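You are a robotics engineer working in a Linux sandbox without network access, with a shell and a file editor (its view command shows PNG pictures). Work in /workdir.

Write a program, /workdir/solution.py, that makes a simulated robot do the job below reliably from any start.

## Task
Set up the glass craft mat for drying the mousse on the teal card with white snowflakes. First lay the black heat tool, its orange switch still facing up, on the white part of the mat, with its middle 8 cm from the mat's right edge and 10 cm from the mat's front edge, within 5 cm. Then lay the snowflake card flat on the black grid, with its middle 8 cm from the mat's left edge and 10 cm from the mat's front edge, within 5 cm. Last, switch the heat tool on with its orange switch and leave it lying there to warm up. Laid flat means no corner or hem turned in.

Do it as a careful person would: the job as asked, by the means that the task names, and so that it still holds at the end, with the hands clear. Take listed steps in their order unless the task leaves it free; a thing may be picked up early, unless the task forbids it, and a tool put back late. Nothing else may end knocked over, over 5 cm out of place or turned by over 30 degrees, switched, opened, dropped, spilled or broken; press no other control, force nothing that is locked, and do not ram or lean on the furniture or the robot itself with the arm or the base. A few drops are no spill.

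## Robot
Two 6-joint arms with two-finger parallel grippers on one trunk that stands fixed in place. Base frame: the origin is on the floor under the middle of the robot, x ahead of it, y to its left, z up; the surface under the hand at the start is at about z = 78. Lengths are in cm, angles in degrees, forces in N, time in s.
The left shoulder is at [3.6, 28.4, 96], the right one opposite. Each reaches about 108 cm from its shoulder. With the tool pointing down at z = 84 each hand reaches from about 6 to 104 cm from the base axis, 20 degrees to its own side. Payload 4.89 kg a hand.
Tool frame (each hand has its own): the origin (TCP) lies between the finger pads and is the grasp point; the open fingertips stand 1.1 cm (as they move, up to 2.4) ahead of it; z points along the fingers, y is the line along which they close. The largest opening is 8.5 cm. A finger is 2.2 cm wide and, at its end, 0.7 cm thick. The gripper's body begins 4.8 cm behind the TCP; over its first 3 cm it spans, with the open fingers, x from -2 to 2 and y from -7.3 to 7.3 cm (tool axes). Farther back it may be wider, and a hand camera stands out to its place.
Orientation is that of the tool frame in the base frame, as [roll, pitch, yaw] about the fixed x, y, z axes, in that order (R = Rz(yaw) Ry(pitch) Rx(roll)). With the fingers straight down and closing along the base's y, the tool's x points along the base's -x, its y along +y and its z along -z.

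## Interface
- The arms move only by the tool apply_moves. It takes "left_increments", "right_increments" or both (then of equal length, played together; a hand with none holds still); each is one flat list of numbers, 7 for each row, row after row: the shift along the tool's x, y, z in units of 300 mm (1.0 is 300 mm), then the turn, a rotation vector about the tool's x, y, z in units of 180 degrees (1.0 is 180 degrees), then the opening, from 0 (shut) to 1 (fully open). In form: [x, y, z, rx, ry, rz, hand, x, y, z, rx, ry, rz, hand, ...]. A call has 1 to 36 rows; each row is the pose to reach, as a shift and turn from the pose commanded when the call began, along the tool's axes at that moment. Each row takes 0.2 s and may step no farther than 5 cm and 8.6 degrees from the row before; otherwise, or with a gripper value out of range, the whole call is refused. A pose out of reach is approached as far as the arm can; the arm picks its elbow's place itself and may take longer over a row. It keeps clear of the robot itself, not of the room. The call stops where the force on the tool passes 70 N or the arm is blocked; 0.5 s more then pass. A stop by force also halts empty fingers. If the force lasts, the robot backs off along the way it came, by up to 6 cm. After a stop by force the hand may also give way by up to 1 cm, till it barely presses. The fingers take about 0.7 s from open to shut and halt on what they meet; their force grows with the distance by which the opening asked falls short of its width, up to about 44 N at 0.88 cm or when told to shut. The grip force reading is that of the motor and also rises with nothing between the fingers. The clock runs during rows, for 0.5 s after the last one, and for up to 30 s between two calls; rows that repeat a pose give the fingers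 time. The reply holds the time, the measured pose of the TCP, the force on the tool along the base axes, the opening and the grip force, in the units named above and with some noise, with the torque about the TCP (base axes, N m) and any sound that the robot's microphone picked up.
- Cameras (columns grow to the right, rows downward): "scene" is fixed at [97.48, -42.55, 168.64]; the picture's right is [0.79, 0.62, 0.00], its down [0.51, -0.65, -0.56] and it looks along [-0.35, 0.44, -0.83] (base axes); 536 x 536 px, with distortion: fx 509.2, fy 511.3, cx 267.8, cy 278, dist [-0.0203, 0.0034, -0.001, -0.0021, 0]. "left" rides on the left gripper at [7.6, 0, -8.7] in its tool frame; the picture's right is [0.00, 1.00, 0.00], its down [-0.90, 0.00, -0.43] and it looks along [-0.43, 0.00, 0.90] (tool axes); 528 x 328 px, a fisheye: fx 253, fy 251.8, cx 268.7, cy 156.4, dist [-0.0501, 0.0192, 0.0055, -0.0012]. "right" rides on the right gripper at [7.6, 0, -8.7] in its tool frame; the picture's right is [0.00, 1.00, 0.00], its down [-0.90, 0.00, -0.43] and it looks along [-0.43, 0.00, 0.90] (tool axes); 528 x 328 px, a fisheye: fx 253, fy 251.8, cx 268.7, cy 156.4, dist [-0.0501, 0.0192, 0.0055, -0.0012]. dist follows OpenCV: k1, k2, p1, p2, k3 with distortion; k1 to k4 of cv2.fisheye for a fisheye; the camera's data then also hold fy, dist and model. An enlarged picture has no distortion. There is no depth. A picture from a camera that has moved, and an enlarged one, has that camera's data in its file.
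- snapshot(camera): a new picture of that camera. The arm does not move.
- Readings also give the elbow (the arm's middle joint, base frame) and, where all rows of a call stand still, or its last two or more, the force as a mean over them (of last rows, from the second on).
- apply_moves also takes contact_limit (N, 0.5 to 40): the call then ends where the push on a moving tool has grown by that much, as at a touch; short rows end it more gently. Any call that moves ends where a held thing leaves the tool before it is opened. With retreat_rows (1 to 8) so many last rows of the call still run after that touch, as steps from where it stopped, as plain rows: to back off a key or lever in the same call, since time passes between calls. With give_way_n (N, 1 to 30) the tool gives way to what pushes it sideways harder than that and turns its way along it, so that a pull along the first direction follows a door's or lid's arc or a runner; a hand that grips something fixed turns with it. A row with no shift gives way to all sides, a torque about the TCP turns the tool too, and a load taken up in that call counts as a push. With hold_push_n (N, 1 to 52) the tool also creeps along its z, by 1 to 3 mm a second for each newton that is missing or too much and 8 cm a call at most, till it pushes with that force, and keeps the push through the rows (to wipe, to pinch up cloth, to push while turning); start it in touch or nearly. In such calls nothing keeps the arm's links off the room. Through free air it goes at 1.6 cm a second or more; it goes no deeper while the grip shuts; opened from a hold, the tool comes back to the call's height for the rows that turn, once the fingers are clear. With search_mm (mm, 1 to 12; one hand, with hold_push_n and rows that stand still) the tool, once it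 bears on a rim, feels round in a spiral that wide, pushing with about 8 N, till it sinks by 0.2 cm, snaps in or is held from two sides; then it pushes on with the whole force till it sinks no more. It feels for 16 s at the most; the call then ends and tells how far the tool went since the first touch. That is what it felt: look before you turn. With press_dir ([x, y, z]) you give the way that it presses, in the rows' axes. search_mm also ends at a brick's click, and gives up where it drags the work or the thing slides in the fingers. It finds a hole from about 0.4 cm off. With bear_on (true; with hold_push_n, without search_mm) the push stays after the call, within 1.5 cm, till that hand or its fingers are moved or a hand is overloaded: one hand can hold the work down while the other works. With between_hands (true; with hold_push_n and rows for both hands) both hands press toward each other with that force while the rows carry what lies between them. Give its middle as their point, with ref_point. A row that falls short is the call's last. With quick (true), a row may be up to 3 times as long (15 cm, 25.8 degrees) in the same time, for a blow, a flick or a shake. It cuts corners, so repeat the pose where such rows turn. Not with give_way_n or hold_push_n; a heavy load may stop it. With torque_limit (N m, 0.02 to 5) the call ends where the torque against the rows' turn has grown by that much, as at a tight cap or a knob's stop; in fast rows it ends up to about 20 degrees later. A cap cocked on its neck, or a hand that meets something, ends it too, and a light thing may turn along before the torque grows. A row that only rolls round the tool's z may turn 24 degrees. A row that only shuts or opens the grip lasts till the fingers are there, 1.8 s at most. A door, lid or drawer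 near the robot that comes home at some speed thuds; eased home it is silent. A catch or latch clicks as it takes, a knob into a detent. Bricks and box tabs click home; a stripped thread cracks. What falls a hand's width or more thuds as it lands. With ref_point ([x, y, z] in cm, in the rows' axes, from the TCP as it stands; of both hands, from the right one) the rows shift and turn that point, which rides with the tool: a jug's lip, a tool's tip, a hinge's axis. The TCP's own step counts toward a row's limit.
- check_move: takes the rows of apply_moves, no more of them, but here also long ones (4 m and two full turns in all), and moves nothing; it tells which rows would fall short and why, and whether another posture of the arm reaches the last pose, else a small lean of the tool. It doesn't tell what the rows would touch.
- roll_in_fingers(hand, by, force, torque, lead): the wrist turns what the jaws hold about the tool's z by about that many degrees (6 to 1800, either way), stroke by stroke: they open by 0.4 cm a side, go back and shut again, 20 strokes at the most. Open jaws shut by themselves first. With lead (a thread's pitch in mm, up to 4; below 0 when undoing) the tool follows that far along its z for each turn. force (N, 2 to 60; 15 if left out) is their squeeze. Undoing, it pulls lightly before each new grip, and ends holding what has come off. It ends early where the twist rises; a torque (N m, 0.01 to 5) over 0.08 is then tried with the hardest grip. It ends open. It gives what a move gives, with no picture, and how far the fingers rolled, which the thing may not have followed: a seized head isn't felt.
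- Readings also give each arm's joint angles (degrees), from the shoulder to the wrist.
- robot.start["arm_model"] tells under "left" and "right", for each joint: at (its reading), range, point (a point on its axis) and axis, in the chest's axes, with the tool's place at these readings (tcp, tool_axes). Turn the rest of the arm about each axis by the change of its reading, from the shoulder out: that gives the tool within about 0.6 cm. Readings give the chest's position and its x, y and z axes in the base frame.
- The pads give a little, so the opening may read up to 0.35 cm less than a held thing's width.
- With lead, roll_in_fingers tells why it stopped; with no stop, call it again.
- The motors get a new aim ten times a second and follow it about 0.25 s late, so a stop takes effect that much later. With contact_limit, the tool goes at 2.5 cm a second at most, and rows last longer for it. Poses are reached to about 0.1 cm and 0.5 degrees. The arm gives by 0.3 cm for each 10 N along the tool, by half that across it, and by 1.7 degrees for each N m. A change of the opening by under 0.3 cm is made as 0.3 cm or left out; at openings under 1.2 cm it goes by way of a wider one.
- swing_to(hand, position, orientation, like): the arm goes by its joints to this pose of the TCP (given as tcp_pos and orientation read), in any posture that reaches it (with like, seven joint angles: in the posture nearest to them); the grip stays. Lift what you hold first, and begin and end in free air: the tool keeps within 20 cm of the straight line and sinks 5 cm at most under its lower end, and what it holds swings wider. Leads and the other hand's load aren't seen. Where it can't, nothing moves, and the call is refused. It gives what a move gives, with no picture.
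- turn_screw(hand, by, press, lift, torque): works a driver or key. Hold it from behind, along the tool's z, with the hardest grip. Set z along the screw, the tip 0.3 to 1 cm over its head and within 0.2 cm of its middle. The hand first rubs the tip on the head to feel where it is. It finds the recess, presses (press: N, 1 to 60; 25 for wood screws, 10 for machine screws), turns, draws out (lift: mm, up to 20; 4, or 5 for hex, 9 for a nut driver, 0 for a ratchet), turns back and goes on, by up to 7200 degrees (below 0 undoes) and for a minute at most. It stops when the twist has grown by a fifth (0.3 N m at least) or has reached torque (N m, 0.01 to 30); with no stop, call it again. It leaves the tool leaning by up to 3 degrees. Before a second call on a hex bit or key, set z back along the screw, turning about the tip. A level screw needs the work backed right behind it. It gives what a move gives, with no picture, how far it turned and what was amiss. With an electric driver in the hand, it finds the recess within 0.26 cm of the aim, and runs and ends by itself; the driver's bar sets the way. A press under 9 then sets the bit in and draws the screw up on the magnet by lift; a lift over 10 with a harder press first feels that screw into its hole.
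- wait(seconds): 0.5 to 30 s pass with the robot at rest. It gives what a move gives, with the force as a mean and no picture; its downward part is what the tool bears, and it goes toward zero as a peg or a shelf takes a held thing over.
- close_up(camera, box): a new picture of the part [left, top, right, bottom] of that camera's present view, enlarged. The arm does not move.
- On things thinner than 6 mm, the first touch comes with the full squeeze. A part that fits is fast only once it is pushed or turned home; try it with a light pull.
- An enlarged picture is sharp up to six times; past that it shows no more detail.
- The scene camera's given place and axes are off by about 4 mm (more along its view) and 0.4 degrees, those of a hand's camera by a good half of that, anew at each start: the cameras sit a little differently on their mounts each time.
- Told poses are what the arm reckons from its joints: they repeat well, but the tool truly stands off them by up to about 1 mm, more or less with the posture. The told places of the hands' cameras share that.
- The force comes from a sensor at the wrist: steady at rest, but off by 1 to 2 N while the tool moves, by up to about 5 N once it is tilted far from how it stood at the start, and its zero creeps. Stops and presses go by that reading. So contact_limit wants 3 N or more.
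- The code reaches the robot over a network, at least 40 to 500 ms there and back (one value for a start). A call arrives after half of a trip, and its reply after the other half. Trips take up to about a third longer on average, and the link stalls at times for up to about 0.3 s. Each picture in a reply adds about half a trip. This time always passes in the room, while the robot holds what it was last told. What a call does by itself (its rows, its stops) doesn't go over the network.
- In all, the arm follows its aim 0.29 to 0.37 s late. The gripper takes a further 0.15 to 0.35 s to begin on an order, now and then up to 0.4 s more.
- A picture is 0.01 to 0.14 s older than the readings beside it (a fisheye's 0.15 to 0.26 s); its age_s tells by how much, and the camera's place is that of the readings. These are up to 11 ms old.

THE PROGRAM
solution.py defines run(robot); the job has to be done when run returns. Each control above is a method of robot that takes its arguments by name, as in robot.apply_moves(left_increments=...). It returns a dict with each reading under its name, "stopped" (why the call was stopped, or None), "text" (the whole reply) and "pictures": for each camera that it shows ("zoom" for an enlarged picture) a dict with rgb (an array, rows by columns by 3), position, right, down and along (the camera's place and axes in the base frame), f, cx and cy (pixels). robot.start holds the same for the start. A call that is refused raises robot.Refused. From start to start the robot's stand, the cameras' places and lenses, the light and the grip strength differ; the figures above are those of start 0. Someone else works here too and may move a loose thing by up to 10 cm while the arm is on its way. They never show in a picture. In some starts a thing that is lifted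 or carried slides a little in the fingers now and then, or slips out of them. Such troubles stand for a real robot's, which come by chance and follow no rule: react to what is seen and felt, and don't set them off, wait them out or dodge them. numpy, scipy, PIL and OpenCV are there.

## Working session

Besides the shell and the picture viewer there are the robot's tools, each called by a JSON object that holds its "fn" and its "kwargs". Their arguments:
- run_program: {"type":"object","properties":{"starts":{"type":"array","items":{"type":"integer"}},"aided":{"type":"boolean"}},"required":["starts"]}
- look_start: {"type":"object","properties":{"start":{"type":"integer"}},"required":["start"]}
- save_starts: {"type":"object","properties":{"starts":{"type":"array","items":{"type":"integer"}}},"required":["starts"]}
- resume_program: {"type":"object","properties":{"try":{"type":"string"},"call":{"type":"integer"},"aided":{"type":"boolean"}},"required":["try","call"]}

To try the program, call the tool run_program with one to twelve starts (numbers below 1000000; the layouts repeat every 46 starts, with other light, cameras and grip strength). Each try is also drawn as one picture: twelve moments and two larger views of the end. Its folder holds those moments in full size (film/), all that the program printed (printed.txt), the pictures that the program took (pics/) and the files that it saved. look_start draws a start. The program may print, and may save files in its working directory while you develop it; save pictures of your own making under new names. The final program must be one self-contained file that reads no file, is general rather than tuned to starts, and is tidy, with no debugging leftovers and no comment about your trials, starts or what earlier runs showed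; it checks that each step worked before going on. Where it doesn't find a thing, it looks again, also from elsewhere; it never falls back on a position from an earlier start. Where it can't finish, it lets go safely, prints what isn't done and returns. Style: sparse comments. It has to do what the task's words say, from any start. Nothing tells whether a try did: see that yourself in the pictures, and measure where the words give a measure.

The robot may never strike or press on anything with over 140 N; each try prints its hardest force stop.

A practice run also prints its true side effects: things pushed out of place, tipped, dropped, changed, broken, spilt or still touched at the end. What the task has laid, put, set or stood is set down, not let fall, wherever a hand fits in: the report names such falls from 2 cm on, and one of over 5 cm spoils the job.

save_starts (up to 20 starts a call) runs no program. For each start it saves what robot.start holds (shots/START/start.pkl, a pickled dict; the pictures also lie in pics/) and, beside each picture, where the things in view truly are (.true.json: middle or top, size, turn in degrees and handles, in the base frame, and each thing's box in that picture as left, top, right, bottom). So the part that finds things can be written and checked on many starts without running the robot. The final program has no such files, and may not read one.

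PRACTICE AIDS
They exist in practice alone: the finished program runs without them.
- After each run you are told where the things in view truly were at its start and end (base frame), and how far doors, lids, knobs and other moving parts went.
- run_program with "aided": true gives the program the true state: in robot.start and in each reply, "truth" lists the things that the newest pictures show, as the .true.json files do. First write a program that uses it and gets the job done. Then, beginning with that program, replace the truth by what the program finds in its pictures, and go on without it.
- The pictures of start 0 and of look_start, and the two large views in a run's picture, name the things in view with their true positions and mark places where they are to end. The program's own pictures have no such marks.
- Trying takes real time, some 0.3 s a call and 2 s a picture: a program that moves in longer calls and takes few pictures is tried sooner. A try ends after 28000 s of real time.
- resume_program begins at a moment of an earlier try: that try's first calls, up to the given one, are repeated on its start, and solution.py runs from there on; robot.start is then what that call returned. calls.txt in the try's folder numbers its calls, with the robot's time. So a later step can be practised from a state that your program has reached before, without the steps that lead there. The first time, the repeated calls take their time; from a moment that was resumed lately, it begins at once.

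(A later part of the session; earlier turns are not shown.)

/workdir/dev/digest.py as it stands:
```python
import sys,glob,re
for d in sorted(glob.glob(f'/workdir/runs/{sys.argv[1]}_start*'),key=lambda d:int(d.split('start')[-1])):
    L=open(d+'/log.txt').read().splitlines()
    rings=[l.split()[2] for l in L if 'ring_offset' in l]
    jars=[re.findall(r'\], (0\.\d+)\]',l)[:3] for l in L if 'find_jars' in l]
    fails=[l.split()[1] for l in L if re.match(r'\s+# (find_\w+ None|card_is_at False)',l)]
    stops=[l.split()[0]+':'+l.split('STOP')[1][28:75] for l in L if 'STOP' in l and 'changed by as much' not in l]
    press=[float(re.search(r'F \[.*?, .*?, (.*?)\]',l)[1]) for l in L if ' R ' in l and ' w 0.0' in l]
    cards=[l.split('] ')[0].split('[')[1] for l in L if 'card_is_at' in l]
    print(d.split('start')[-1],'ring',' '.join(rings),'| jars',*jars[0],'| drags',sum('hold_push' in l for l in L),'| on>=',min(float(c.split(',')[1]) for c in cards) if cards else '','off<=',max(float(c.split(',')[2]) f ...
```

View /tmp/a.png

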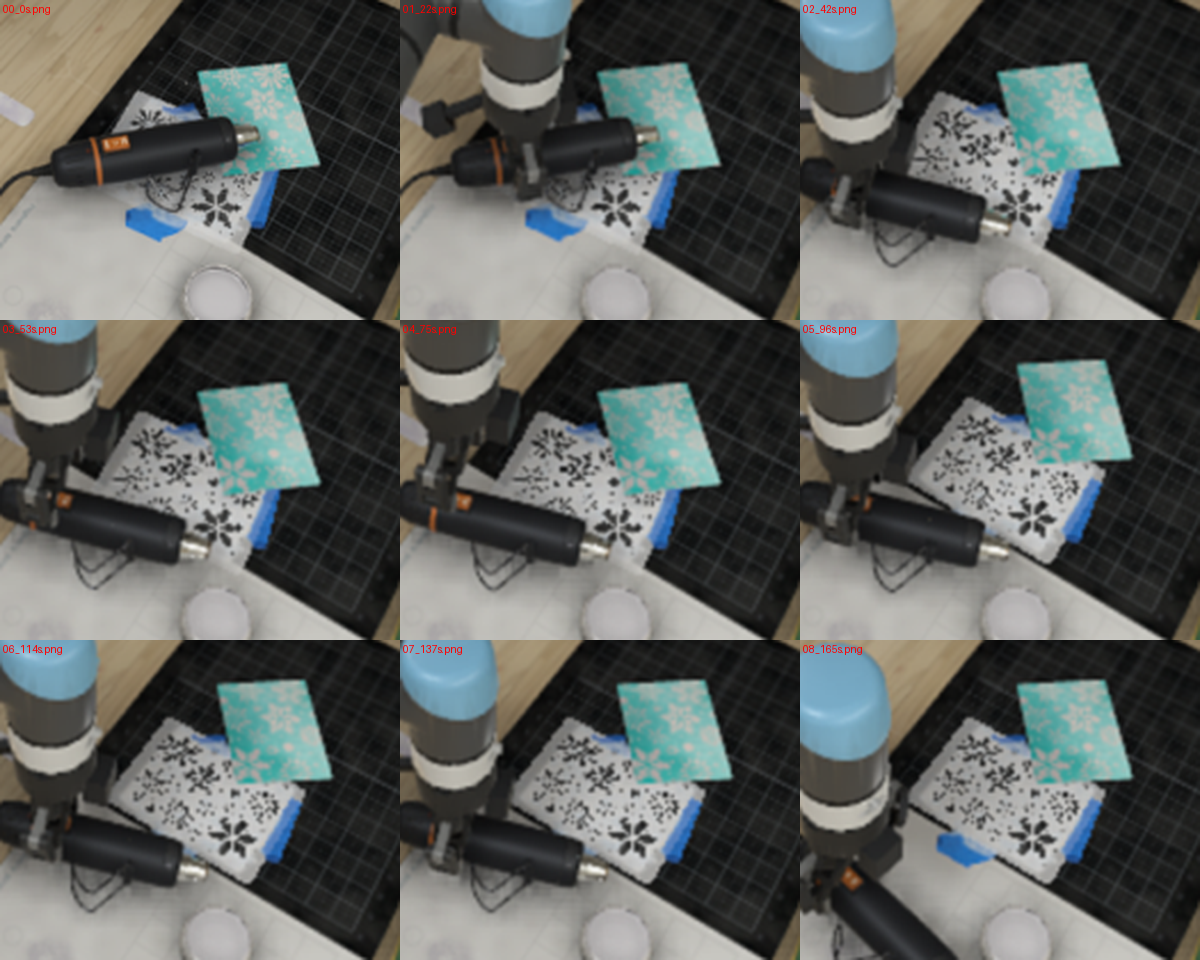

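View /tmp/b.png

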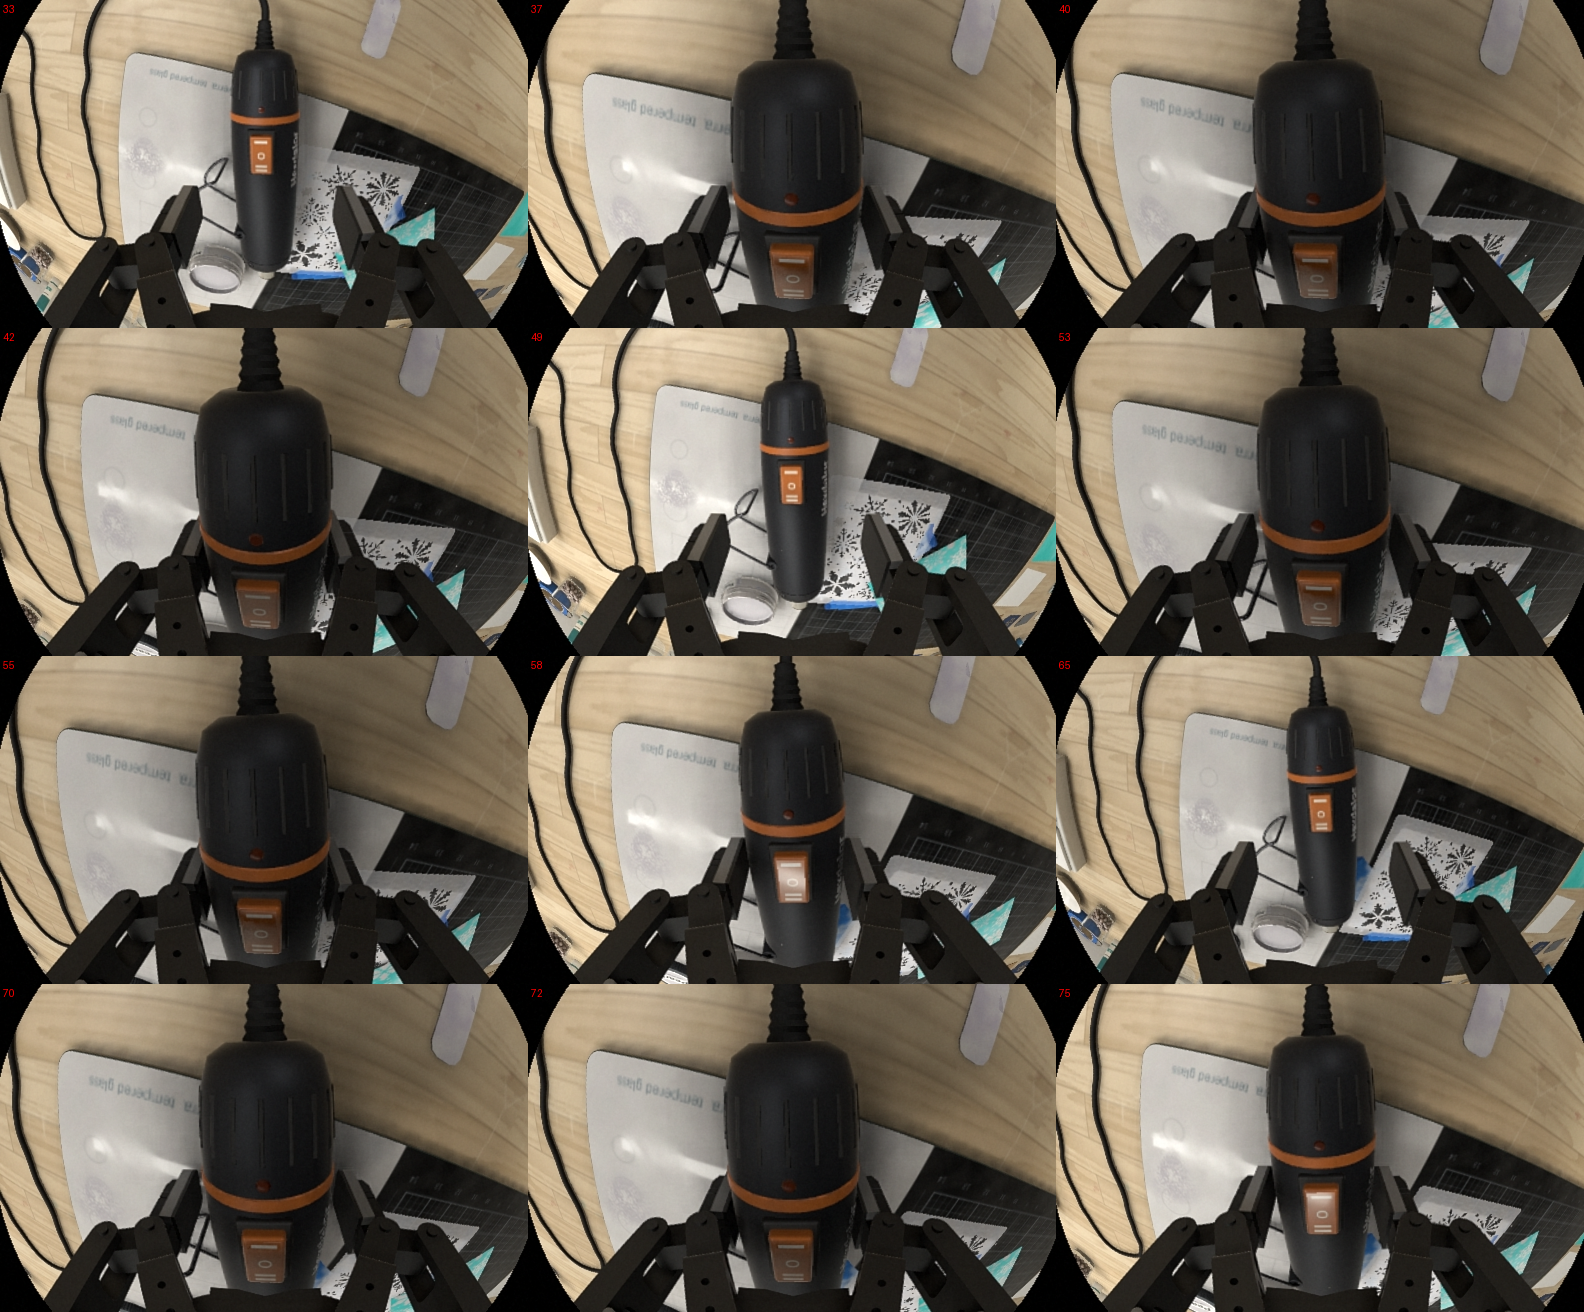

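{"fn": "run_program", "kwargs": {"starts": [36,37,38,40,41,42,43,44,45,46,47,48]}}

```text
start 36: the program ran to its end; ended at 115 s after 77 calls; force stops 0; side effects: none; picture: runs/026_start36/film.png
truly, at the start (base frame, cm): heat tool middle [74.4, -15.3, 81.3], turned 42.0 degrees; white mixing field top [74.3, -33.0, 78.7], turned -93.0 degrees; teal snowflake card middle [82.1, -3.3, 78.7], its own corners [[73.5, -1.2, 78.7], [82.2, -12.2, 78.8], [90.7, -5.5, 78.7], [82.0, 5.5, 78.7]], 100% lying open; black grid top [76.9, 13.9, 78.7], turned -93.0 degrees; heat tool switch middle [71.8, -17.6, 84.1], turned to -0.0 degrees (shut 0.0, open 14.0); heat tool cord middle [74.0, -48.4, 78.8]; heat tool plug middle [75.5, -65.1, 82.8], turned -93.0 degrees
truly, at the end (base frame, cm): heat tool middle [74.9, -30.7, 81.3], turned -14.0 degrees; white mixing field top [74.3, -33.0, 78.7], turned -93.0 degrees; teal snowflake card middle [77.1, 13.7, 78.7], its own corners [[69.8, 8.7, 78.7], [83.8, 7.9, 78.7], [84.4, 18.7, 78.7], [70.5, 19.5, 78.7]], 100% lying open; black grid top [76.9, 13.9, 78.7], turned -93.0 degrees; heat tool switch middle [71.5, -30.0, 84.1], turned to 14.0 degrees (shut 0.0, open 14.0); wire stand middle [74.9, -35.4, 81.1], turned to 0.0 degrees (shut 0.0, open 65.0); right tape strip middle [78.2, -20.9, 78.9], turned -93.0 degrees; heat tool cord middle [69.5, -46.6, 78.8]; pearl mousse jar middle [87.8, -25.8, 80.2], turned -18.0 degrees; plain teal card middle [72.4, 31.2, 78.0], its own corners [[66.9, 38.1, 78.0], [67.1, 24.1, 78.0], [77.9, 24.3, 78.0], [77.7, 38.3, 78.0]], 100% lying open; snowflake stencil middle [78.1, -13.4, 78.7], turned -87.0 degrees; left tape strip middle [75.0, -7.2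, 78.9], turned -93.0 degrees; white card middle [85.9, 30.9, 78.0], its own corners [[81.5, 38.6, 78.0], [79.5, 24.8, 78.0], [90.2, 23.2, 78.0], [92.2, 37.1, 78.0]], 100% lying open; far tape strip middle [86.8, -11.7, 78.9], turned -93.0 degrees; pearl jar lid middle [95.2, -34.9, 79.4], turned -93.0 degrees; craft spatula middle [50.8, -16.2, 78.6], turned -3.0 degrees
truly, parts that move: heat tool switch turns from 0 (shut) to 14 (open) degrees: -0 at the start, -0 to 14 on the way, 14 at the end; wire stand turns from 0 (shut) to 65 (open) degrees: 0 at the start, 0 to 0 on the way, 0 at the end

start 37: the program ran to its end; ended at 118 s after 77 calls; force stops 0; side effects: none; picture: runs/026_start37/film.png
truly, at the start (base frame, cm): heat tool middle [70.8, -8.6, 81.3], turned 48.0 degrees; white mixing field top [72.3, -26.3, 78.7], turned -88.0 degrees; teal snowflake card middle [77.3, 4.0, 78.7], its own corners [[68.6, 5.3, 78.7], [78.3, -4.8, 78.8], [86.1, 2.7, 78.7], [76.4, 12.8, 78.7]], 100% lying open; black grid top [70.5, 20.7, 78.7], turned -88.0 degrees; heat tool switch middle [68.4, -11.2, 84.1], turned to -0.0 degrees (shut 0.0, open 14.0); plain teal card middle [64.4, 37.5, 78.0], its own corners [[58.2, 43.8, 78.0], [59.8, 29.9, 78.0], [70.5, 31.1, 78.0], [69.0, 45.0, 78.0]], 100% lying open; craft spatula middle [47.4, -11.7, 78.6], turned 2.0 degrees; white card middle [77.8, 38.5, 78.0], its own corners [[72.8, 45.7, 78.0], [72.1, 31.8, 78.0], [82.9, 31.2, 78.0], [83.6, 45.2, 78.0]], 100% lying open; wire stand middle [74.9, -10.8, 81.3], turned to 0.0 degrees (shut 0.0, open 65.0); right tape strip middle [75.1, -13.9, 78.9], turned -88.0 degrees; left tape strip middle [70.6, -0.5, 78.9], turned -88.0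 degrees
truly, at the end (base frame, cm): heat tool middle [72.1, -23.8, 81.3], turned -7.0 degrees; white mixing field top [72.3, -26.3, 78.7], turned -88.0 degrees; teal snowflake card middle [70.3, 20.2, 78.7], its own corners [[63.6, 14.5, 78.7], [77.6, 15.1, 78.7], [77.1, 25.9, 78.7], [63.1, 25.2, 78.7]], 100% lying open; black grid top [70.5, 20.7, 78.7], turned -88.0 degrees; heat tool switch middle [68.6, -23.5, 84.1], turned to 14.0 degrees (shut 0.0, open 14.0); wire stand middle [72.7, -28.5, 81.1], turned to 0.0 degrees (shut 0.0, open 65.0); right tape strip middle [75.1, -13.9, 78.9], turned -88.0 degrees; heat tool cord middle [68.6, -40.3, 78.8]; pearl mousse jar middle [85.1, -17.8, 80.2], turned -13.0 degrees; plain teal card middle [64.4, 37.5, 78.0], its own corners [[58.2, 43.8, 78.0], [59.8, 29.9, 78.0], [70.5, 31.1, 78.0], [69.0, 45.0, 78.0]], 100% lying open; snowflake stencil middle [74.3, -6.3, 78.7], turned -81.0 degrees; left tape strip middle [70.7, -0.5, 78.9], turned -88.0 degrees; white card middle [77.8, 38.5, 78.0], its own corners [[72.8, 45.7, 78.0], [72.1, 31.8, 78.0], [82.9, 31.2, 78.0], [83.6, 45.2, 78.0]], 100% lying open; craft spatula middle [47.4, -11.7, 78.6], turned 2.0 degrees; far tape strip middle [82.8, -3.9, 78.9], turned -88.0 degrees; pearl jar lid middle [93.3, -26.2, 79.4], turned -88.0 degrees
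truly, parts that move: heat tool switch turns from 0 (shut) to 14 (open) degrees: -0 at the start, -0 to 14 on the way, 14 at the end; wire stand turns from 0 (shut) to 65 (open) degrees: 0 at the start, 0 to 0 on the way, 0 at the end

start 38: the program ran to its end; ended at 108 s after 75 calls; force stops 0; side effects: none; picture: runs/026_start38/film.png
truly, at the start (base frame, cm): heat tool middle [77.7, -9.8, 81.3], turned 46.0 degrees; white mixing field top [78.9, -27.5, 78.7], turned -89.0 degrees; teal snowflake card middle [84.6, 2.7, 78.7], its own corners [[75.9, 4.2, 78.7], [85.3, -6.1, 78.8], [93.3, 1.1, 78.7], [83.9, 11.5, 78.7]], 100% lying open; black grid top [78.2, 19.5, 78.7], turned -89.0 degrees; heat tool switch middle [75.3, -12.3, 84.1], turned to -0.0 degrees (shut 0.0, open 14.0); craft spatula middle [54.3, -12.3, 78.6], turned 1.0 degrees
truly, at the end (base frame, cm): heat tool middle [79.0, -25.2, 81.3], turned -9.0 degrees; white mixing field top [78.9, -27.5, 78.7], turned -89.0 degrees; teal snowflake card middle [78.4, 18.8, 78.7], its own corners [[71.4, 13.3, 78.7], [85.4, 13.5, 78.7], [85.3, 24.3, 78.7], [71.3, 24.1, 78.7]], 100% lying open; black grid top [78.2, 19.5, 78.7], turned -89.0 degrees; heat tool switch middle [75.6, -24.8, 84.1], turned to 14.0 degrees (shut 0.0, open 14.0); wire stand middle [79.5, -29.9, 81.1], turned to 0.0 degrees (shut 0.0, open 65.0); right tape strip middle [82.0, -15.1, 78.9], turned -89.0 degrees; heat tool cord middle [74.9, -41.4, 78.8]; pearl mousse jar middle [91.9, -19.3, 80.2], turned -14.0 degrees; plain teal card middle [72.5, 36.4, 78.0], its own corners [[66.5, 43.0, 78.0], [67.7, 29.0, 78.0], [78.5, 29.9, 78.0], [77.3, 43.9, 78.0]], 100% lying open; snowflake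 stencil middle [81.3, -7.6, 78.7], turned -83.0 degrees; left tape strip middle [77.8, -1.6, 78.9], turned -89.0 degrees; white card middle [86.0, 37.1, 78.0], its own corners [[81.1, 44.5, 78.0], [80.1, 30.5, 78.0], [90.9, 29.8, 78.0], [91.9, 43.7, 78.0]], 100% lying open; far tape strip middle [89.9, -5.3, 78.9], turned -89.0 degrees; pearl jar lid middle [99.9, -27.9, 79.4], turned -89.0 degrees; craft spatula middle [54.3, -12.3, 78.6], turned 1.0 degrees
truly, parts that move: heat tool switch turns from 0 (shut) to 14 (open) degrees: -0 at the start, -0 to 14 on the way, 14 at the end; wire stand turns from 0 (shut) to 65 (open) degrees: 0 at the start, 0 to 0 on the way, 0 at the end

start 40: the program ran to its end; ended at 132 s after 75 calls; force stops 0; side effects: none; picture: runs/026_start40/film.png
truly, at the start (base frame, cm): heat tool middle [78.5, -10.7, 81.3], turned 48.0 degrees; white mixing field top [80.2, -28.4, 78.7], turned -87.0 degrees; teal snowflake card middle [84.9, 1.9, 78.7], its own corners [[76.2, 3.2, 78.7], [85.9, -6.9, 78.8], [93.7, 0.7, 78.7], [83.9, 10.7, 78.7]], 100% lying open; black grid top [78.0, 18.6, 78.7], turned -87.0 degrees; heat tool switch middle [76.1, -13.3, 84.1], turned to -0.0 degrees (shut 0.0, open 14.0); plain teal card middle [71.7, 35.3, 78.0], its own corners [[65.6, 41.6, 78.0], [67.2, 27.7, 78.0], [77.9, 29.0, 78.0], [76.3, 42.9, 78.0]], 100% lying open; craft spatula middle [55.1, -14.0, 78.6], turned 3.0 degrees; left tape strip middle [78.3, -2.6, 78.9], turned -87.0 degrees; white card middle [85.2, 36.4, 78.0], its own corners [[80.1, 43.6, 78.0], [79.5, 29.6, 78.0], [90.3, 29.2, 78.0], [90.9, 43.2, 78.0]], 100% lying open
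truly, at the end (base frame, cm): heat tool middle [80.3, -26.4, 81.3], turned -7.0 degrees; white mixing field top [80.2, -28.4, 78.7], turned -87.0 degrees; teal snowflake card middle [78.1, 17.9, 78.7], its own corners [[71.3, 12.2, 78.7], [85.3, 12.7, 78.7], [84.9, 23.5, 78.7], [70.9, 23.0, 78.7]], 100% lying open; black grid top [78.0, 18.6, 78.7], turned -87.0 degrees; heat tool switch middle [76.8, -26.1, 84.1], turned to 14.0 degrees (shut 0.0, open 14.0); wire stand middle [80.9, -31.1, 81.1], turned to 0.0 degrees (shut 0.0, open 65.0); right tape strip middle [82.9, -16.0, 78.9], turned -87.0 degrees; heat tool cord middle [76.6, -42.6, 78.8]; pearl mousse jar middle [92.9, -19.8, 80.2], turned -12.0 degrees; plain teal card middle [71.7, 35.3, 78.0], its own corners [[65.6, 41.6, 78.0], [67.2, 27.7, 78.0], [77.9, 29.0, 78.0], [76.3, 42.9, 78.0]], 100% lying open; snowflake stencil middle [81.9, -8.5, 78.7], turned -81.0 degrees; left tape strip middle [78.3, -2.6, 78.9], turned -87.0 degrees; white card middle [85.2, 36.4, 78.0], its own corners [[80.1, 43.6, 78.0], [79.5, 29.6, 78.0], [90.3, 29.2, 78.0], [90.9, 43.2, 78.0]], 100% lying open; far tape strip middle [90.5, -5.9, 78.9], turned -87.0 degrees; pearl jar lid middle [101.2, -28.1, 79.4], turned -87.0 degrees; craft spatula middle [55.1, -14.0, 78.6], turned 3.0 degrees
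truly, parts that move: heat tool switch turns from 0 (shut) to 14 (open) degrees: -0 at the start, -0 to 14 on the way, 14 at the end; wire stand turns from 0 (shut) to 65 (open) degrees: 0 at the start, 0 to 0 on the way, 0 at the end

start 41: the program ran to its end; ended at 140 s after 81 calls; force stops 0; side effects: none; picture: runs/026_start41/film.png
truly, at the start (base frame, cm): heat tool middle [74.5, -9.0, 81.3], turned 47.0 degrees; white mixing field top [75.7, -26.7, 78.7], turned -89.0 degrees; teal snowflake card middle [81.2, 3.5, 78.7], its own corners [[72.5, 5.0, 78.7], [82.0, -5.3, 78.8], [90.0, 2.0, 78.7], [80.5, 12.3, 78.7]], 100% lying open; black grid top [74.7, 20.3, 78.7], turned -89.0 degrees; heat tool switch middle [72.1, -11.6, 84.1], turned to -0.0 degrees (shut 0.0, open 14.0); craft spatula middle [51.1, -11.7, 78.6], turned 1.0 degrees; wire stand middle [78.6, -11.3, 81.3], turned to 0.0 degrees (shut 0.0, open 65.0); heat tool cord middle [76.6, -42.1, 78.8]; plain teal card middle [68.8, 37.2, 78.0], its own corners [[62.8, 43.6, 78.0], [64.1, 29.7, 78.0], [74.9, 30.7, 78.0], [73.6, 44.6, 78.0]], 100% lying open; right tape strip middle [78.7, -14.4, 78.9], turned -89.0 degrees
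truly, at the end (base frame, cm): heat tool middle [76.2, -24.7, 81.3], turned -9.0 degrees; white mixing field top [75.7, -26.7, 78.7], turned -89.0 degrees; teal snowflake card middle [74.9, 19.5, 78.7], its own corners [[67.9, 14.1, 78.7], [81.9, 14.1, 78.7], [81.9, 24.9, 78.7], [67.9, 24.9, 78.7]], 100% lying open; black grid top [74.7, 20.3, 78.7], turned -89.0 degrees; heat tool switch middle [72.7, -24.3, 84.1], turned to 14.0 degrees (shut 0.0, open 14.0); wire stand middle [76.6, -29.4, 81.1], turned to 0.0 degrees (shut 0.0, open 65.0); right tape strip middle [78.7, -14.4, 78.9], turned -89.0 degrees; heat tool cord middle [71.8, -40.8, 78.8]; pearl mousse jar middle [88.7, -18.4, 80.2], turned -14.0 degrees; plain teal card middle [68.8, 37.2, 78.0], its own corners [[62.8, 43.6, 78.0], [64.1, 29.7, 78.0], [74.9, 30.7, 78.0], [73.6, 44.6, 78.0]], 100% lying open; snowflake stencil middle [78.0, -6.8, 78.7], turned -82.0 degrees; left tape strip middle [74.5, -0.9, 78.9], turned -89.0 degrees; white card middle [82.3, 38.0, 78.0], its own corners [[77.4, 45.3, 78.0], [76.5, 31.3, 78.0], [87.3, 30.6, 78.0], [88.2, 44.6, 78.0]], 100% lying open; far tape strip middle [86.6, -4.5, 78.9], turned -89.0 degrees; pearl jar lid middle [96.8, -26.9, 79.4], turned -89.0 degrees; glass craft mat middle [83.5, -1.9, 78.3], turned -89.0 degrees
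truly, parts that move: heat tool switch turns from 0 (shut) to 14 (open) degrees: -0 at the start, -0 to 14 on the way, 14 at the end; wire stand turns from 0 (shut) to 65 (open) degrees: 0 at the start, 0 to 0 on the way, 0 at the end

start 42: the program ran to its end; ended at 112 s after 75 calls; force stops 0; side effects: none; picture: runs/026_start42/film.png
truly, at the start (base frame, cm): heat tool middle [74.1, -6.8, 81.3], turned 48.0 degrees; white mixing field top [75.8, -24.4, 78.7], turned -87.0 degrees; teal snowflake card middle [80.6, 5.9, 78.7], its own corners [[71.8, 7.2, 78.7], [81.6, -2.9, 78.8], [89.3, 4.7, 78.7], [79.5, 14.7, 78.7]], 100% lying open; black grid top [73.6, 22.5, 78.7], turned -87.0 degrees; heat tool switch middle [71.8, -9.4, 84.1], turned to -0.0 degrees (shut 0.0, open 14.0); craft spatula middle [50.8, -10.1, 78.6], turned 3.0 degrees; wire stand middle [78.3, -8.9, 81.3], turned to 0.0 degrees (shut 0.0, open 65.0); right tape strip middle [78.5, -12.0, 78.9], turned -87.0 degrees; heat tool cord middle [77.1, -39.8, 78.8]; plain teal card middle [67.3, 39.2, 78.0], its own corners [[61.1, 45.6, 78.0], [62.8, 31.7, 78.0], [73.5, 32.9, 78.0], [71.8, 46.8, 78.0]], 100% lying open; snowflake stencil middle [77.6, -4.5, 78.7], turned -81.0 degrees
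truly, at the end (base frame, cm): heat tool middle [76.1, -22.6, 81.3], turned -7.0 degrees; white mixing field top [75.8, -24.4, 78.7], turned -87.0 degrees; teal snowflake card middle [73.7, 21.8, 78.7], its own corners [[66.9, 16.2, 78.7], [80.9, 16.7, 78.7], [80.5, 27.5, 78.7], [66.5, 26.9, 78.7]], 100% lying open; black grid top [73.6, 22.5, 78.7], turned -87.0 degrees; heat tool switch middle [72.6, -22.3, 84.1], turned to 14.0 degrees (shut 0.0, open 14.0); wire stand middle [76.7, -27.2, 81.1], turned to 0.0 degrees (shut 0.0, open 65.0); right tape strip middle [78.5, -12.0, 78.9], turned -87.0 degrees; heat tool cord middle [72.3, -38.7, 78.8]; pearl mousse jar middle [88.6, -15.8, 80.2], turned -12.0 degrees; plain teal card middle [67.3, 39.2, 78.0], its own corners [[61.1, 45.6, 78.0], [62.8, 31.7, 78.0], [73.5, 32.9, 78.0], [71.8, 46.8, 78.0]], 100% lying open; snowflake stencil middle [77.6, -4.5, 78.7], turned -81.0 degrees; left tape strip middle [73.9, 1.4, 78.9], turned -87.0 degrees; white card middle [80.8, 40.4, 78.0], its own corners [[75.6, 47.6, 78.0], [75.1, 33.6, 78.0], [85.9, 33.2, 78.0], [86.4, 47.2, 78.0]], 100% lying open; far tape strip middle [86.1, -1.9, 78.9], turned -87.0 degrees; craft spatula middle [50.8, -10.1, 78.6], turned 3.0 degrees; pearl jar lid middle [96.9, -24.1, 79.4], turned -87.0 degrees
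truly, parts that move: heat tool switch turns from 0 (shut) to 14 (open) degrees: -0 at the start, -0 to 14 on the way, 14 at the end; wire stand turns from 0 (shut) to 65 (open) degrees: 0 at the start, 0 to 0 on the way, 0 at the end

start 43: the program ran to its end; ended at 126 s after 90 calls; force stops 0; side effects: none; picture: runs/026_start43/film.png
truly, at the start (base frame, cm): heat tool middle [72.9, -9.5, 81.3], turned 48.0 degrees; white mixing field top [74.4, -27.2, 78.7], turned -88.0 degrees; teal snowflake card middle [79.5, 3.1, 78.7], its own corners [[70.7, 4.4, 78.7], [80.4, -5.7, 78.8], [88.2, 1.8, 78.7], [78.5, 11.9, 78.7]], 100% lying open; black grid top [72.7, 19.8, 78.7], turned -88.0 degrees; heat tool switch middle [70.5, -12.1, 84.1], turned to -0.0 degrees (shut 0.0, open 14.0); plain teal card middle [66.5, 36.6, 78.0], its own corners [[60.4, 43.0, 78.0], [61.9, 29.0, 78.0], [72.6, 30.2, 78.0], [71.1, 44.1, 78.0]], 100% lying open; wire stand middle [77.0, -11.7, 81.3], turned to 0.0 degrees (shut 0.0, open 65.0); right tape strip middle [77.2, -14.8, 78.9], turned -88.0 degrees; white card middle [80.0, 37.6, 78.0], its own corners [[75.0, 44.8, 78.0], [74.3, 30.9, 78.0], [85.0, 30.3, 78.0], [85.7, 44.3, 78.0]], 100% lying open; craft spatula middle [49.5, -12.6, 78.6], turned 2.0 degrees; heat tool cord middle [75.6, -42.5, 78.8]; snowflake stencil middle [76.4, -7.2, 78.7], turned -81.0 degrees; pearl mousse jar middle [87.2, -18.7, 80.2], turned -13.0 degrees; left tape strip middle [72.8, -1.4, 78.9], turned -88.0 degrees; brown gift tag middle [92.1, 36.0, 78.1], turned -80.0 degrees; far tape strip middle [84.9, -4.8, 78.9], turned -88.0 degrees
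truly, at the end (base frame, cm): heat tool middle [74.4, -24.9, 81.3], turned -9.0 degrees; white mixing field top [74.4, -27.2, 78.7], turned -88.0 degrees; teal snowflake card middle [72.7, 19.3, 78.7], its own corners [[65.8, 13.8, 78.7], [79.8, 14.0, 78.7], [79.6, 24.8, 78.7], [65.6, 24.6, 78.7]], 100% lying open; black grid top [72.7, 19.8, 78.7], turned -88.0 degrees; heat tool switch middle [70.9, -24.5, 84.1], turned to 14.0 degrees (shut 0.0, open 14.0); wire stand middle [74.8, -29.6, 81.1], turned to 0.0 degrees (shut 0.0, open 65.0); right tape strip middle [77.4, -14.5, 78.9], turned -86.0 degrees; heat tool cord middle [70.9, -41.3, 78.8]; pearl mousse jar middle [87.2, -18.7, 80.2], turned -13.0 degrees; plain teal card middle [66.5, 36.6, 78.0], its own corners [[60.4, 43.0, 78.0], [61.9, 29.0, 78.0], [72.6, 30.2, 78.0], [71.1, 44.1, 78.0]], 100% lying open; snowflake stencil middle [76.3, -7.0, 78.7], turned -80.0 degrees; left tape strip middle [72.6, -1.3, 78.9], turned -86.0 degrees; white card middle [80.0, 37.6, 78.0], its own corners [[75.0, 44.8, 78.0], [74.3, 30.9, 78.0], [85.0, 30.3, 78.0], [85.7, 44.3, 78.0]], 100% lying open; far tape strip middle [84.8, -4.3, 78.9], turned -86.0 degrees; craft spatula middle [49.5, -12.6, 78.6], turned 2.0 degrees; pearl jar lid middle [95.5, -27.1, 79.4], turned -88.0 degrees
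truly, parts that move: heat tool switch turns from 0 (shut) to 14 (open) degrees: -0 at the start, -0 to 14 on the way, 14 at the end; wire stand turns from 0 (shut) to 65 (open) degrees: 0 at the start, 0 to 0 on the way, 0 at the end

start 44: the program ran to its end; ended at 113 s after 75 calls; force stops 0; side effects: none; picture: runs/026_start44/film.png
truly, at the start (base frame, cm): heat tool middle [70.8, -17.8, 81.3], turned 40.0 degrees; white mixing field top [70.1, -35.5, 78.7], turned -95.0 degrees; teal snowflake card middle [79.0, -6.1, 78.7], its own corners [[70.5, -3.7, 78.7], [78.8, -15.0, 78.8], [87.5, -8.6, 78.7], [79.2, 2.7, 78.7]], 100% lying open; black grid top [74.4, 11.3, 78.7], turned -95.0 degrees; heat tool switch middle [68.2, -20.1, 84.1], turned to -0.0 degrees (shut 0.0, open 14.0); craft spatula middle [47.3, -17.9, 78.6], turned -5.0 degrees
truly, at the end (base frame, cm): heat tool middle [70.7, -33.6, 81.3], turned -16.0 degrees; white mixing field top [70.1, -35.5, 78.7], turned -95.0 degrees; teal snowflake card middle [74.2, 10.6, 78.7], its own corners [[66.7, 5.9, 78.7], [80.7, 4.6, 78.7], [81.7, 15.4, 78.7], [67.8, 16.7, 78.7]], 100% lying open; black grid top [74.4, 11.3, 78.7], turned -95.0 degrees; heat tool switch middle [67.4, -32.7, 84.1], turned to 14.0 degrees (shut 0.0, open 14.0); wire stand middle [70.6, -38.3, 81.1], turned to 0.0 degrees (shut 0.0, open 65.0); right tape strip middle [74.5, -23.6, 78.9], turned -95.0 degrees; heat tool cord middle [64.8, -49.0, 78.8]; pearl mousse jar middle [83.9, -28.7, 80.2], turned -20.0 degrees; plain teal card middle [70.5, 28.7, 78.0], its own corners [[65.2, 35.8, 78.0], [64.9, 21.8, 78.0], [75.7, 21.6, 78.0], [76.0, 35.6, 78.0]], 100% lying open;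 snowflake stencil middle [74.6, -16.0, 78.7], turned -89.0 degrees; left tape strip middle [71.8, -9.7, 78.9], turned -95.0 degrees; white card middle [83.9, 28.0, 78.0], its own corners [[79.9, 35.8, 78.0], [77.4, 22.1, 78.0], [88.0, 20.1, 78.0], [90.5, 33.9, 78.0]], 100% lying open; far tape strip middle [83.4, -14.6, 78.9], turned -95.0 degrees; pearl jar lid middle [91.0, -38.1, 79.4], turned -95.0 degrees; craft spatula middle [47.3, -17.9, 78.6], turned -5.0 degrees
truly, parts that move: heat tool switch turns from 0 (shut) to 14 (open) degrees: -0 at the start, -0 to 14 on the way, 14 at the end; wire stand turns from 0 (shut) to 65 (open) degrees: 0 at the start, 0 to 0 on the way, 0 at the end

start 45: the program ran to its end; ended at 140 s after 77 calls; force stops 0; side effects: none; picture: runs/026_start45/film.png
truly, at the start (base frame, cm): heat tool middle [72.0, -16.1, 81.3], turned 45.0 degrees; white mixing field top [72.6, -33.8, 78.7], turned -91.0 degrees; teal snowflake card middle [79.2, -3.8, 78.7], its own corners [[70.6, -2.0, 78.7], [79.7, -12.7, 78.8], [87.9, -5.6, 78.7], [78.7, 5.0, 78.7]], 100% lying open; black grid top [73.3, 13.2, 78.7], turned -91.0 degrees; heat tool switch middle [69.5, -18.5, 84.1], turned to -0.0 degrees (shut 0.0, open 14.0); craft spatula middle [48.5, -18.0, 78.6], turned -1.0 degrees; plain teal card middle [68.0, 30.3, 78.0], its own corners [[62.2, 36.9, 78.0], [63.0, 23.0, 78.0], [73.8, 23.6, 78.0], [73.0, 37.6, 78.0]], 100% lying open; left tape strip middle [72.3, -7.9, 78.9], turned -91.0 degrees; wire stand middle [76.0, -18.5, 81.3], turned to 0.0 degrees (shut 0.0, open 65.0); white card middle [81.5, 30.6, 78.0], its own corners [[76.8, 38.1, 78.0], [75.4, 24.2, 78.0], [86.2, 23.1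, 78.0], [87.6, 37.0, 78.0]], 100% lying open; right tape strip middle [76.1, -21.6, 78.9], turned -91.0 degrees; snowflake stencil middle [75.6, -14.0, 78.7], turned -84.0 degrees; glass craft mat middle [81.3, -9.3, 78.3], turned -91.0 degrees
truly, at the end (base frame, cm): heat tool middle [72.7, -32.1, 81.3], turned -11.0 degrees; white mixing field top [72.6, -33.8, 78.7], turned -91.0 degrees; teal snowflake card middle [73.6, 12.4, 78.7], its own corners [[66.4, 7.2, 78.7], [80.4, 6.8, 78.7], [80.7, 17.6, 78.7], [66.7, 18.0, 78.7]], 100% lying open; black grid top [73.3, 13.2, 78.7], turned -91.0 degrees; heat tool switch middle [69.2, -31.5, 84.1], turned to 14.0 degrees (shut 0.0, open 14.0); wire stand middle [72.9, -36.8, 81.1], turned to 0.0 degrees (shut 0.0, open 65.0); right tape strip middle [76.1, -21.6, 78.9], turned -91.0 degrees; heat tool cord middle [68.2, -47.8, 78.8]; pearl mousse jar middle [85.9, -26.0, 80.2], turned -16.0 degrees; plain teal card middle [68.0, 30.3, 78.0], its own corners [[62.2, 36.9, 78.0], [63.0, 23.0, 78.0], [73.8, 23.6, 78.0], [73.0, 37.6, 78.0]], 100% lying open; snowflake stencil middle [75.6, -14.0, 78.7], turned -84.0 degrees; left tape strip middle [72.3, -7.9, 78.9], turned -91.0 degrees; white card middle [81.5, 30.6, 78.0], its own corners [[76.8, 38.1, 78.0], [75.4, 24.2, 78.0], [86.2, 23.1, 78.0], [87.6, 37.0, 78.0]], 100% lying open; far tape strip middle [84.3, -12.0, 78.9], turned -91.0 degrees; pearl jar lid middle [93.6, -34.8, 79.4], turned -91.0 degrees; craft spatula middle [48.5, -18.0, 78.6], turned -1.0 degrees
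truly, parts that move: heat tool switch turns from 0 (shut) to 14 (open) degrees: -0 at the start, -0 to 14 on the way, 14 at the end; wire stand turns from 0 (shut) to 65 (open) degrees: 0 at the start, 0 to 0 on the way, 0 at the end

start 46: the program ran to its end; ended at 123 s after 75 calls; force stops 0; side effects: none; picture: runs/026_start46/film.png
truly, at the start (base frame, cm): heat tool middle [74.4, -8.6, 81.3], turned 45.0 degrees; white mixing field top [75.2, -26.3, 78.7], turned -90.0 degrees; teal snowflake card middle [81.6, 3.7, 78.7], its own corners [[72.9, 5.4, 78.7], [82.1, -5.1, 78.8], [90.2, 1.9, 78.7], [81.0, 12.5, 78.7]], 100% lying open; black grid top [75.5, 20.7, 78.7], turned -90.0 degrees; heat tool switch middle [71.9, -11.1, 84.1], turned to -0.0 degrees (shut 0.0, open 14.0); craft spatula middle [50.9, -10.6, 78.6], turned 0.0 degrees
truly, at the end (base frame, cm): heat tool middle [75.7, -24.1, 81.3], turned -10.0 degrees; white mixing field top [75.2, -26.3, 78.7], turned -90.0 degrees; teal snowflake card middle [75.5, 20.3, 78.7], its own corners [[68.5, 14.9, 78.7], [82.5, 14.9, 78.7], [82.5, 25.7, 78.7], [68.5, 25.7, 78.7]], 100% lying open; black grid top [75.5, 20.7, 78.7], turned -90.0 degrees; heat tool switch middle [72.3, -23.6, 84.1], turned to 14.0 degrees (shut 0.0, open 14.0); wire stand middle [76.0, -28.8, 81.1], turned to 0.0 degrees (shut 0.0, open 65.0); right tape strip middle [78.5, -14.1, 78.9], turned -90.0 degrees; heat tool cord middle [71.0, -40.3, 78.8]; pearl mousse jar middle [88.3, -18.4, 80.2], turned -15.0 degrees; plain teal card middle [70.2, 37.7, 78.0], its own corners [[64.4, 44.4, 78.0], [65.2, 30.4, 78.0], [76.0, 31.1, 78.0], [75.1, 45.0, 78.0]], 100% lying open; snowflake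 stencil middle [78.0, -6.5, 78.7], turned -84.0 degrees; left tape strip middle [74.7, -0.5, 78.9], turned -90.0 degrees; white card middle [83.7, 38.1, 78.0], its own corners [[79.0, 45.6, 78.0], [77.6, 31.6, 78.0], [88.4, 30.6, 78.0], [89.7, 44.6, 78.0]], 100% lying open; far tape strip middle [86.7, -4.4, 78.9], turned -90.0 degrees; pearl jar lid middle [96.1, -27.2, 79.4], turned -90.0 degrees; craft spatula middle [50.9, -10.6, 78.6], turned 0.0 degrees
truly, parts that move: heat tool switch turns from 0 (shut) to 14 (open) degrees: -0 at the start, -0 to 14 on the way, 14 at the end; wire stand turns from 0 (shut) to 65 (open) degrees: 0 at the start, 0 to 0 on the way, 0 at the end

start 47: the program ran to its end; ended at 112 s after 81 calls; force stops 0; side effects: none; picture: runs/026_start47/film.png
truly, at the start (base frame, cm): heat tool middle [70.1, -8.4, 81.3], turned 49.0 degrees; white mixing field top [72.1, -26.1, 78.7], turned -86.0 degrees; teal snowflake card middle [76.3, 4.3, 78.7], its own corners [[67.5, 5.5, 78.7], [77.5, -4.4, 78.8], [85.1, 3.2, 78.7], [75.1, 13.1, 78.7]], 100% lying open; black grid top [69.1, 20.9, 78.7], turned -86.0 degrees; heat tool switch middle [67.8, -11.1, 84.1], turned to -0.0 degrees (shut 0.0, open 14.0); plain teal card middle [62.5, 37.5, 78.0], its own corners [[56.2, 43.7, 78.0], [58.1, 29.8, 78.0], [68.8, 31.2, 78.0], [66.9, 45.1, 78.0]], 100% lying open; craft spatula middle [46.8, -12.1, 78.6], turned 4.0 degrees; left tape strip middle [69.7, -0.3, 78.9], turned -86.0 degrees; white card middle [75.9, 38.8, 78.0], its own corners [[70.7, 46.0, 78.0], [70.4, 32.0, 78.0], [81.2, 31.7, 78.0], [81.5, 45.7, 78.0]], 100% lying open
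truly, at the end (base frame, cm): heat tool middle [72.3, -24.1, 81.3], turned -5.0 degrees; white mixing field top [72.1, -26.1, 78.7], turned -86.0 degrees; teal snowflake card middle [68.8, 20.3, 78.7], its own corners [[62.1, 14.5, 78.7], [76.0, 15.3, 78.7], [75.5, 26.1, 78.7], [61.5, 25.3, 78.7]], 100% lying open; black grid top [69.1, 20.9, 78.7], turned -86.0 degrees; heat tool switch middle [68.9, -23.9, 84.1], turned to 14.0 degrees (shut 0.0, open 14.0); wire stand middle [73.0, -28.7, 81.1], turned to 0.0 degrees (shut 0.0, open 65.0); right tape strip middle [74.5, -13.6, 78.9], turned -86.0 degrees; heat tool cord middle [68.9, -40.5, 78.8]; pearl mousse jar middle [84.7, -17.2, 80.2], turned -11.0 degrees; plain teal card middle [62.5, 37.5, 78.0], its own corners [[56.2, 43.7, 78.0], [58.1, 29.8, 78.0], [68.8, 31.2, 78.0], [66.9, 45.1, 78.0]], 100% lying open; snowflake stencil middle [73.5, -6.1, 78.7], turned -80.0 degrees; left tape strip middle [69.7, -0.3, 78.9], turned -86.0 degrees; white card middle [75.9, 38.8, 78.0], its own corners [[70.7, 46.0, 78.0], [70.4, 32.0, 78.0], [81.2, 31.7, 78.0], [81.5, 45.7, 78.0]], 100% lying open; far tape strip middle [82.0, -3.4, 78.9], turned -86.0 degrees; pearl jar lid middle [93.1, -25.4, 79.4], turned -86.0 degrees; craft spatula middle [46.8, -12.1, 78.6], turned 4.0 degrees
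truly, parts that move: heat tool switch turns from 0 (shut) to 14 (open) degrees: -0 at the start, -0 to 14 on the way, 14 at the end; wire stand turns from 0 (shut) to 65 (open) degrees: 0 at the start, 0 to 0 on the way, 0 at the end

start 48: the program ran to its end; ended at 130 s after 75 calls; force stops 0; side effects: none; picture: runs/026_start48/film.png
truly, at the start (base frame, cm): heat tool middle [77.8, -8.3, 81.3], turned 50.0 degrees; white mixing field top [80.0, -25.9, 78.7], turned -86.0 degrees; teal snowflake card middle [84.0, 4.5, 78.7], its own corners [[75.2, 5.5, 78.7], [85.2, -4.2, 78.8], [92.7, 3.5, 78.7], [82.7, 13.3, 78.7]], 100% lying open; black grid top [76.6, 20.9, 78.7], turned -86.0 degrees; heat tool switch middle [75.6, -11.0, 84.1], turned to -0.0 degrees (shut 0.0, open 14.0); craft spatula middle [54.6, -12.2, 78.6], turned 4.0 degrees
truly, at the end (base frame, cm): heat tool middle [80.0, -23.6, 81.3], turned -6.0 degrees; white mixing field top [80.0, -25.9, 78.7], turned -86.0 degrees; teal snowflake card middle [76.7, 20.6, 78.7], its own corners [[70.2, 14.6, 78.7], [84.1, 15.7, 78.7], [83.3, 26.5, 78.7], [69.3, 25.4, 78.7]], 100% lying open; black grid top [76.6, 20.9, 78.7], turned -86.0 degrees; heat tool switch middle [76.5, -23.4, 84.1], turned to 14.0 degrees (shut 0.0, open 14.0); wire stand middle [80.6, -28.3, 81.1], turned to 0.0 degrees (shut 0.0, open 65.0); right tape strip middle [82.4, -13.4, 78.9], turned -86.0 degrees; heat tool cord middle [76.9, -40.1, 78.8]; pearl mousse jar middle [92.5, -17.0, 80.2], turned -11.0 degrees; plain teal card middle [69.9, 37.5, 78.0], its own corners [[63.5, 43.7, 78.0], [65.5, 29.8, 78.0], [76.2, 31.3, 78.0], [74.2, 45.2, 78.0]], 100% lying open; snowflake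 stencil middle [81.2, -5.9, 78.7], turned -79.0 degrees; left tape strip middle [77.4, -0.2, 78.9], turned -86.0 degrees; white card middle [83.3, 39.0, 78.0], its own corners [[78.0, 46.1, 78.0], [77.8, 32.1, 78.0], [88.6, 31.9, 78.0], [88.8, 45.9, 78.0]], 100% lying open; far tape strip middle [89.7, -3.2, 78.9], turned -86.0 degrees; craft spatula middle [54.6, -12.2, 78.6], turned 4.0 degrees; pearl jar lid middle [101.0, -25.1, 79.4], turned -86.0 degrees
truly, parts that move: heat tool switch turns from 0 (shut) to 14 (open) degrees: -0 at the start, -0 to 14 on the way, 14 at the end; wire stand turns from 0 (shut) to 65 (open) degrees: 0 at the start, 0 to 0 on the way, 0 at the end
```

```bash
cd /workdir && python dev/digest.py 026; grep -c thud runs/02[3-6]*/log.txt | grep -v ':0'; for d in runs/02[56]*; do echo -n "$(basename $d) "; grep -m1 -E ' R 3 .* w 5\.[0-9]+ ' $d/log.txt | sed 's/.* w //'; done
```

```text
36 ring -0.16 -0.1 -0.16 -0.12 -0.14 -0.16 -0.16 -0.12 -0.14 -0.12 -0.16 -0.02 | jars 0.87 0.59 0.41 | drags 3 | on>= 1.0 off<= 0.0 | press 8.0 | [] [] 
37 ring -0.14 -0.12 -0.14 -0.12 -0.12 -0.16 -0.1 -0.16 -0.12 -0.1 0.0 | jars 0.81 0.62 0.4 | drags 3 | on>= 1.0 off<= 0.0 | press 10.6 | [] [] 
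38 ring -0.12 -0.1 -0.12 -0.1 -0.14 -0.12 -0.14 -0.14 -0.12 -0.08 -0.08 -0.04 | jars 0.84 0.58 0.43 | drags 3 | on>= 1.0 off<= 0.0 | press 4.1 | [] [] 
40 ring -0.04 -0.04 -0.04 -0.04 -0.06 -0.06 0.0 -0.04 -0.08 -0.04 -0.04 0.02 | jars 0.88 0.56 0.4 | drags 3 | on>= 1.0 off<= 0.0 | press 5.0 | [] [] 
41 ring -0.12 -0.1 -0.06 -0.08 -0.1 -0.06 0.12 0.1 0.1 0.12 0.14 0.1 0.02 | jars 0.88 0.57 0.39 | drags 3 | on>= 1.0 off<= 0.0 | press 9.2 | [] [] 
42 ring -0.12 -0.12 -0.16 -0.08 -0.12 -0.1 -0.12 -0.1 -0.1 -0.16 -0.1 0.04 | jars 0.85 0.59 0.42 | drags 3 | on>= 1.0 off<= 0.01 | press 1.0 | [] [] 
43 ring 0.04 0.06 0.06 0.06 -1.64 -0.02 0.02 0.02 0.02 0.04 -0.04 -0.02 0.02 0.0 0.02 | jars 0.84 0.62 0.42 | drags 3 | on>= 0.97 off<= 0.0 | press 3.6 | [] [] 
44 ring -0.06 -0.06 -0.04 -0.06 -0.06 -0.02 -0.04 -0.08 -0.06 -0.02 -0.06 0.0 | jars 0.87 0.63 0.37 | drags 3 | on>= 0.97 off<= 0.0 | press 2.5 | [] [] 
45 ring -0.14 -0.14 -0.12 -0.1 -0.14 -0.08 -0.08 -0.1 -0.12 -0.12 -0.12 -0.02 | jars 0.85 0.55 0.4 | drags 3 | on>= 1.0 off<= 0.0 | press 7.0 | [] [] 
46 ring -0.04 -0.04 -0.04 -0.06 -0.08 -0.06 -0.02 -0.06 -0.08 -0.04 -0.04 0.02 | jars 0.86 0.59 0.45 | drags 3 | on>= 0.98 off<= 0.0 | press 5.2 | [] [] 
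47 ring 0.12 0.12 0.12 0.16 0.1 0.1 0.16 0.1 0.12 0.12 0.12 0.02 | jars 0.88 0.59 0.43 | drags 3 | on>= 1.0 off<= 0.02 | press 10.1 | ['find_card'] [] 
48 ring -0.12 -0.1 -0.04 -0.1 -0.08 -0.1 -0.08 -0.08 -0.06 -0.08 -0.08 0.04 | jars 0.86 0.55 0.41 | drags 3 | on>= 0.97 off<= 0.0 | press 3.8 | [] [] 
runs/025_start24/log.txt:1
025_start23 5.15 29.8    t 17.6
025_start24 5.15 22.7    t 24.7
025_start25 5.17 20.4    t 18.0
025_start26 5.15 37.6    t 18.9
025_start27 5.17 30.8    t 17.3
025_start28 5.15 36.2    t 22.8
025_start29 5.14 31.6    t 17.6
025_start30 5.16 26.4    t 19.0
025_start31 5.15 18.0    t 22.7
025_start33 5.16 24.8    t 21.0
025_start34 5.11 37.8    t 17.5
025_start35 5.15 30.0    t 23.7
026_start36 5.16 25.7    t 18.4
026_start37 5.15 35.2    t 18.8
026_start38 5.15 26.1    t 18.2
026_start40 5.16 24.9    t 21.6
026_start41 5.16 34.1    t 21.7
026_start42 5.15 27.6    t 18.4
026_start43 5.15 31.5    t 16.8
026_start44 5.17 35.5    t 19.2
026_start45 5.17 30.2    t 22.1
026_start46 5.15 34.3    t 20.8
026_start47 5.17 20.0    t 17.6
026_start48 5.16 20.0    t 21.8
```

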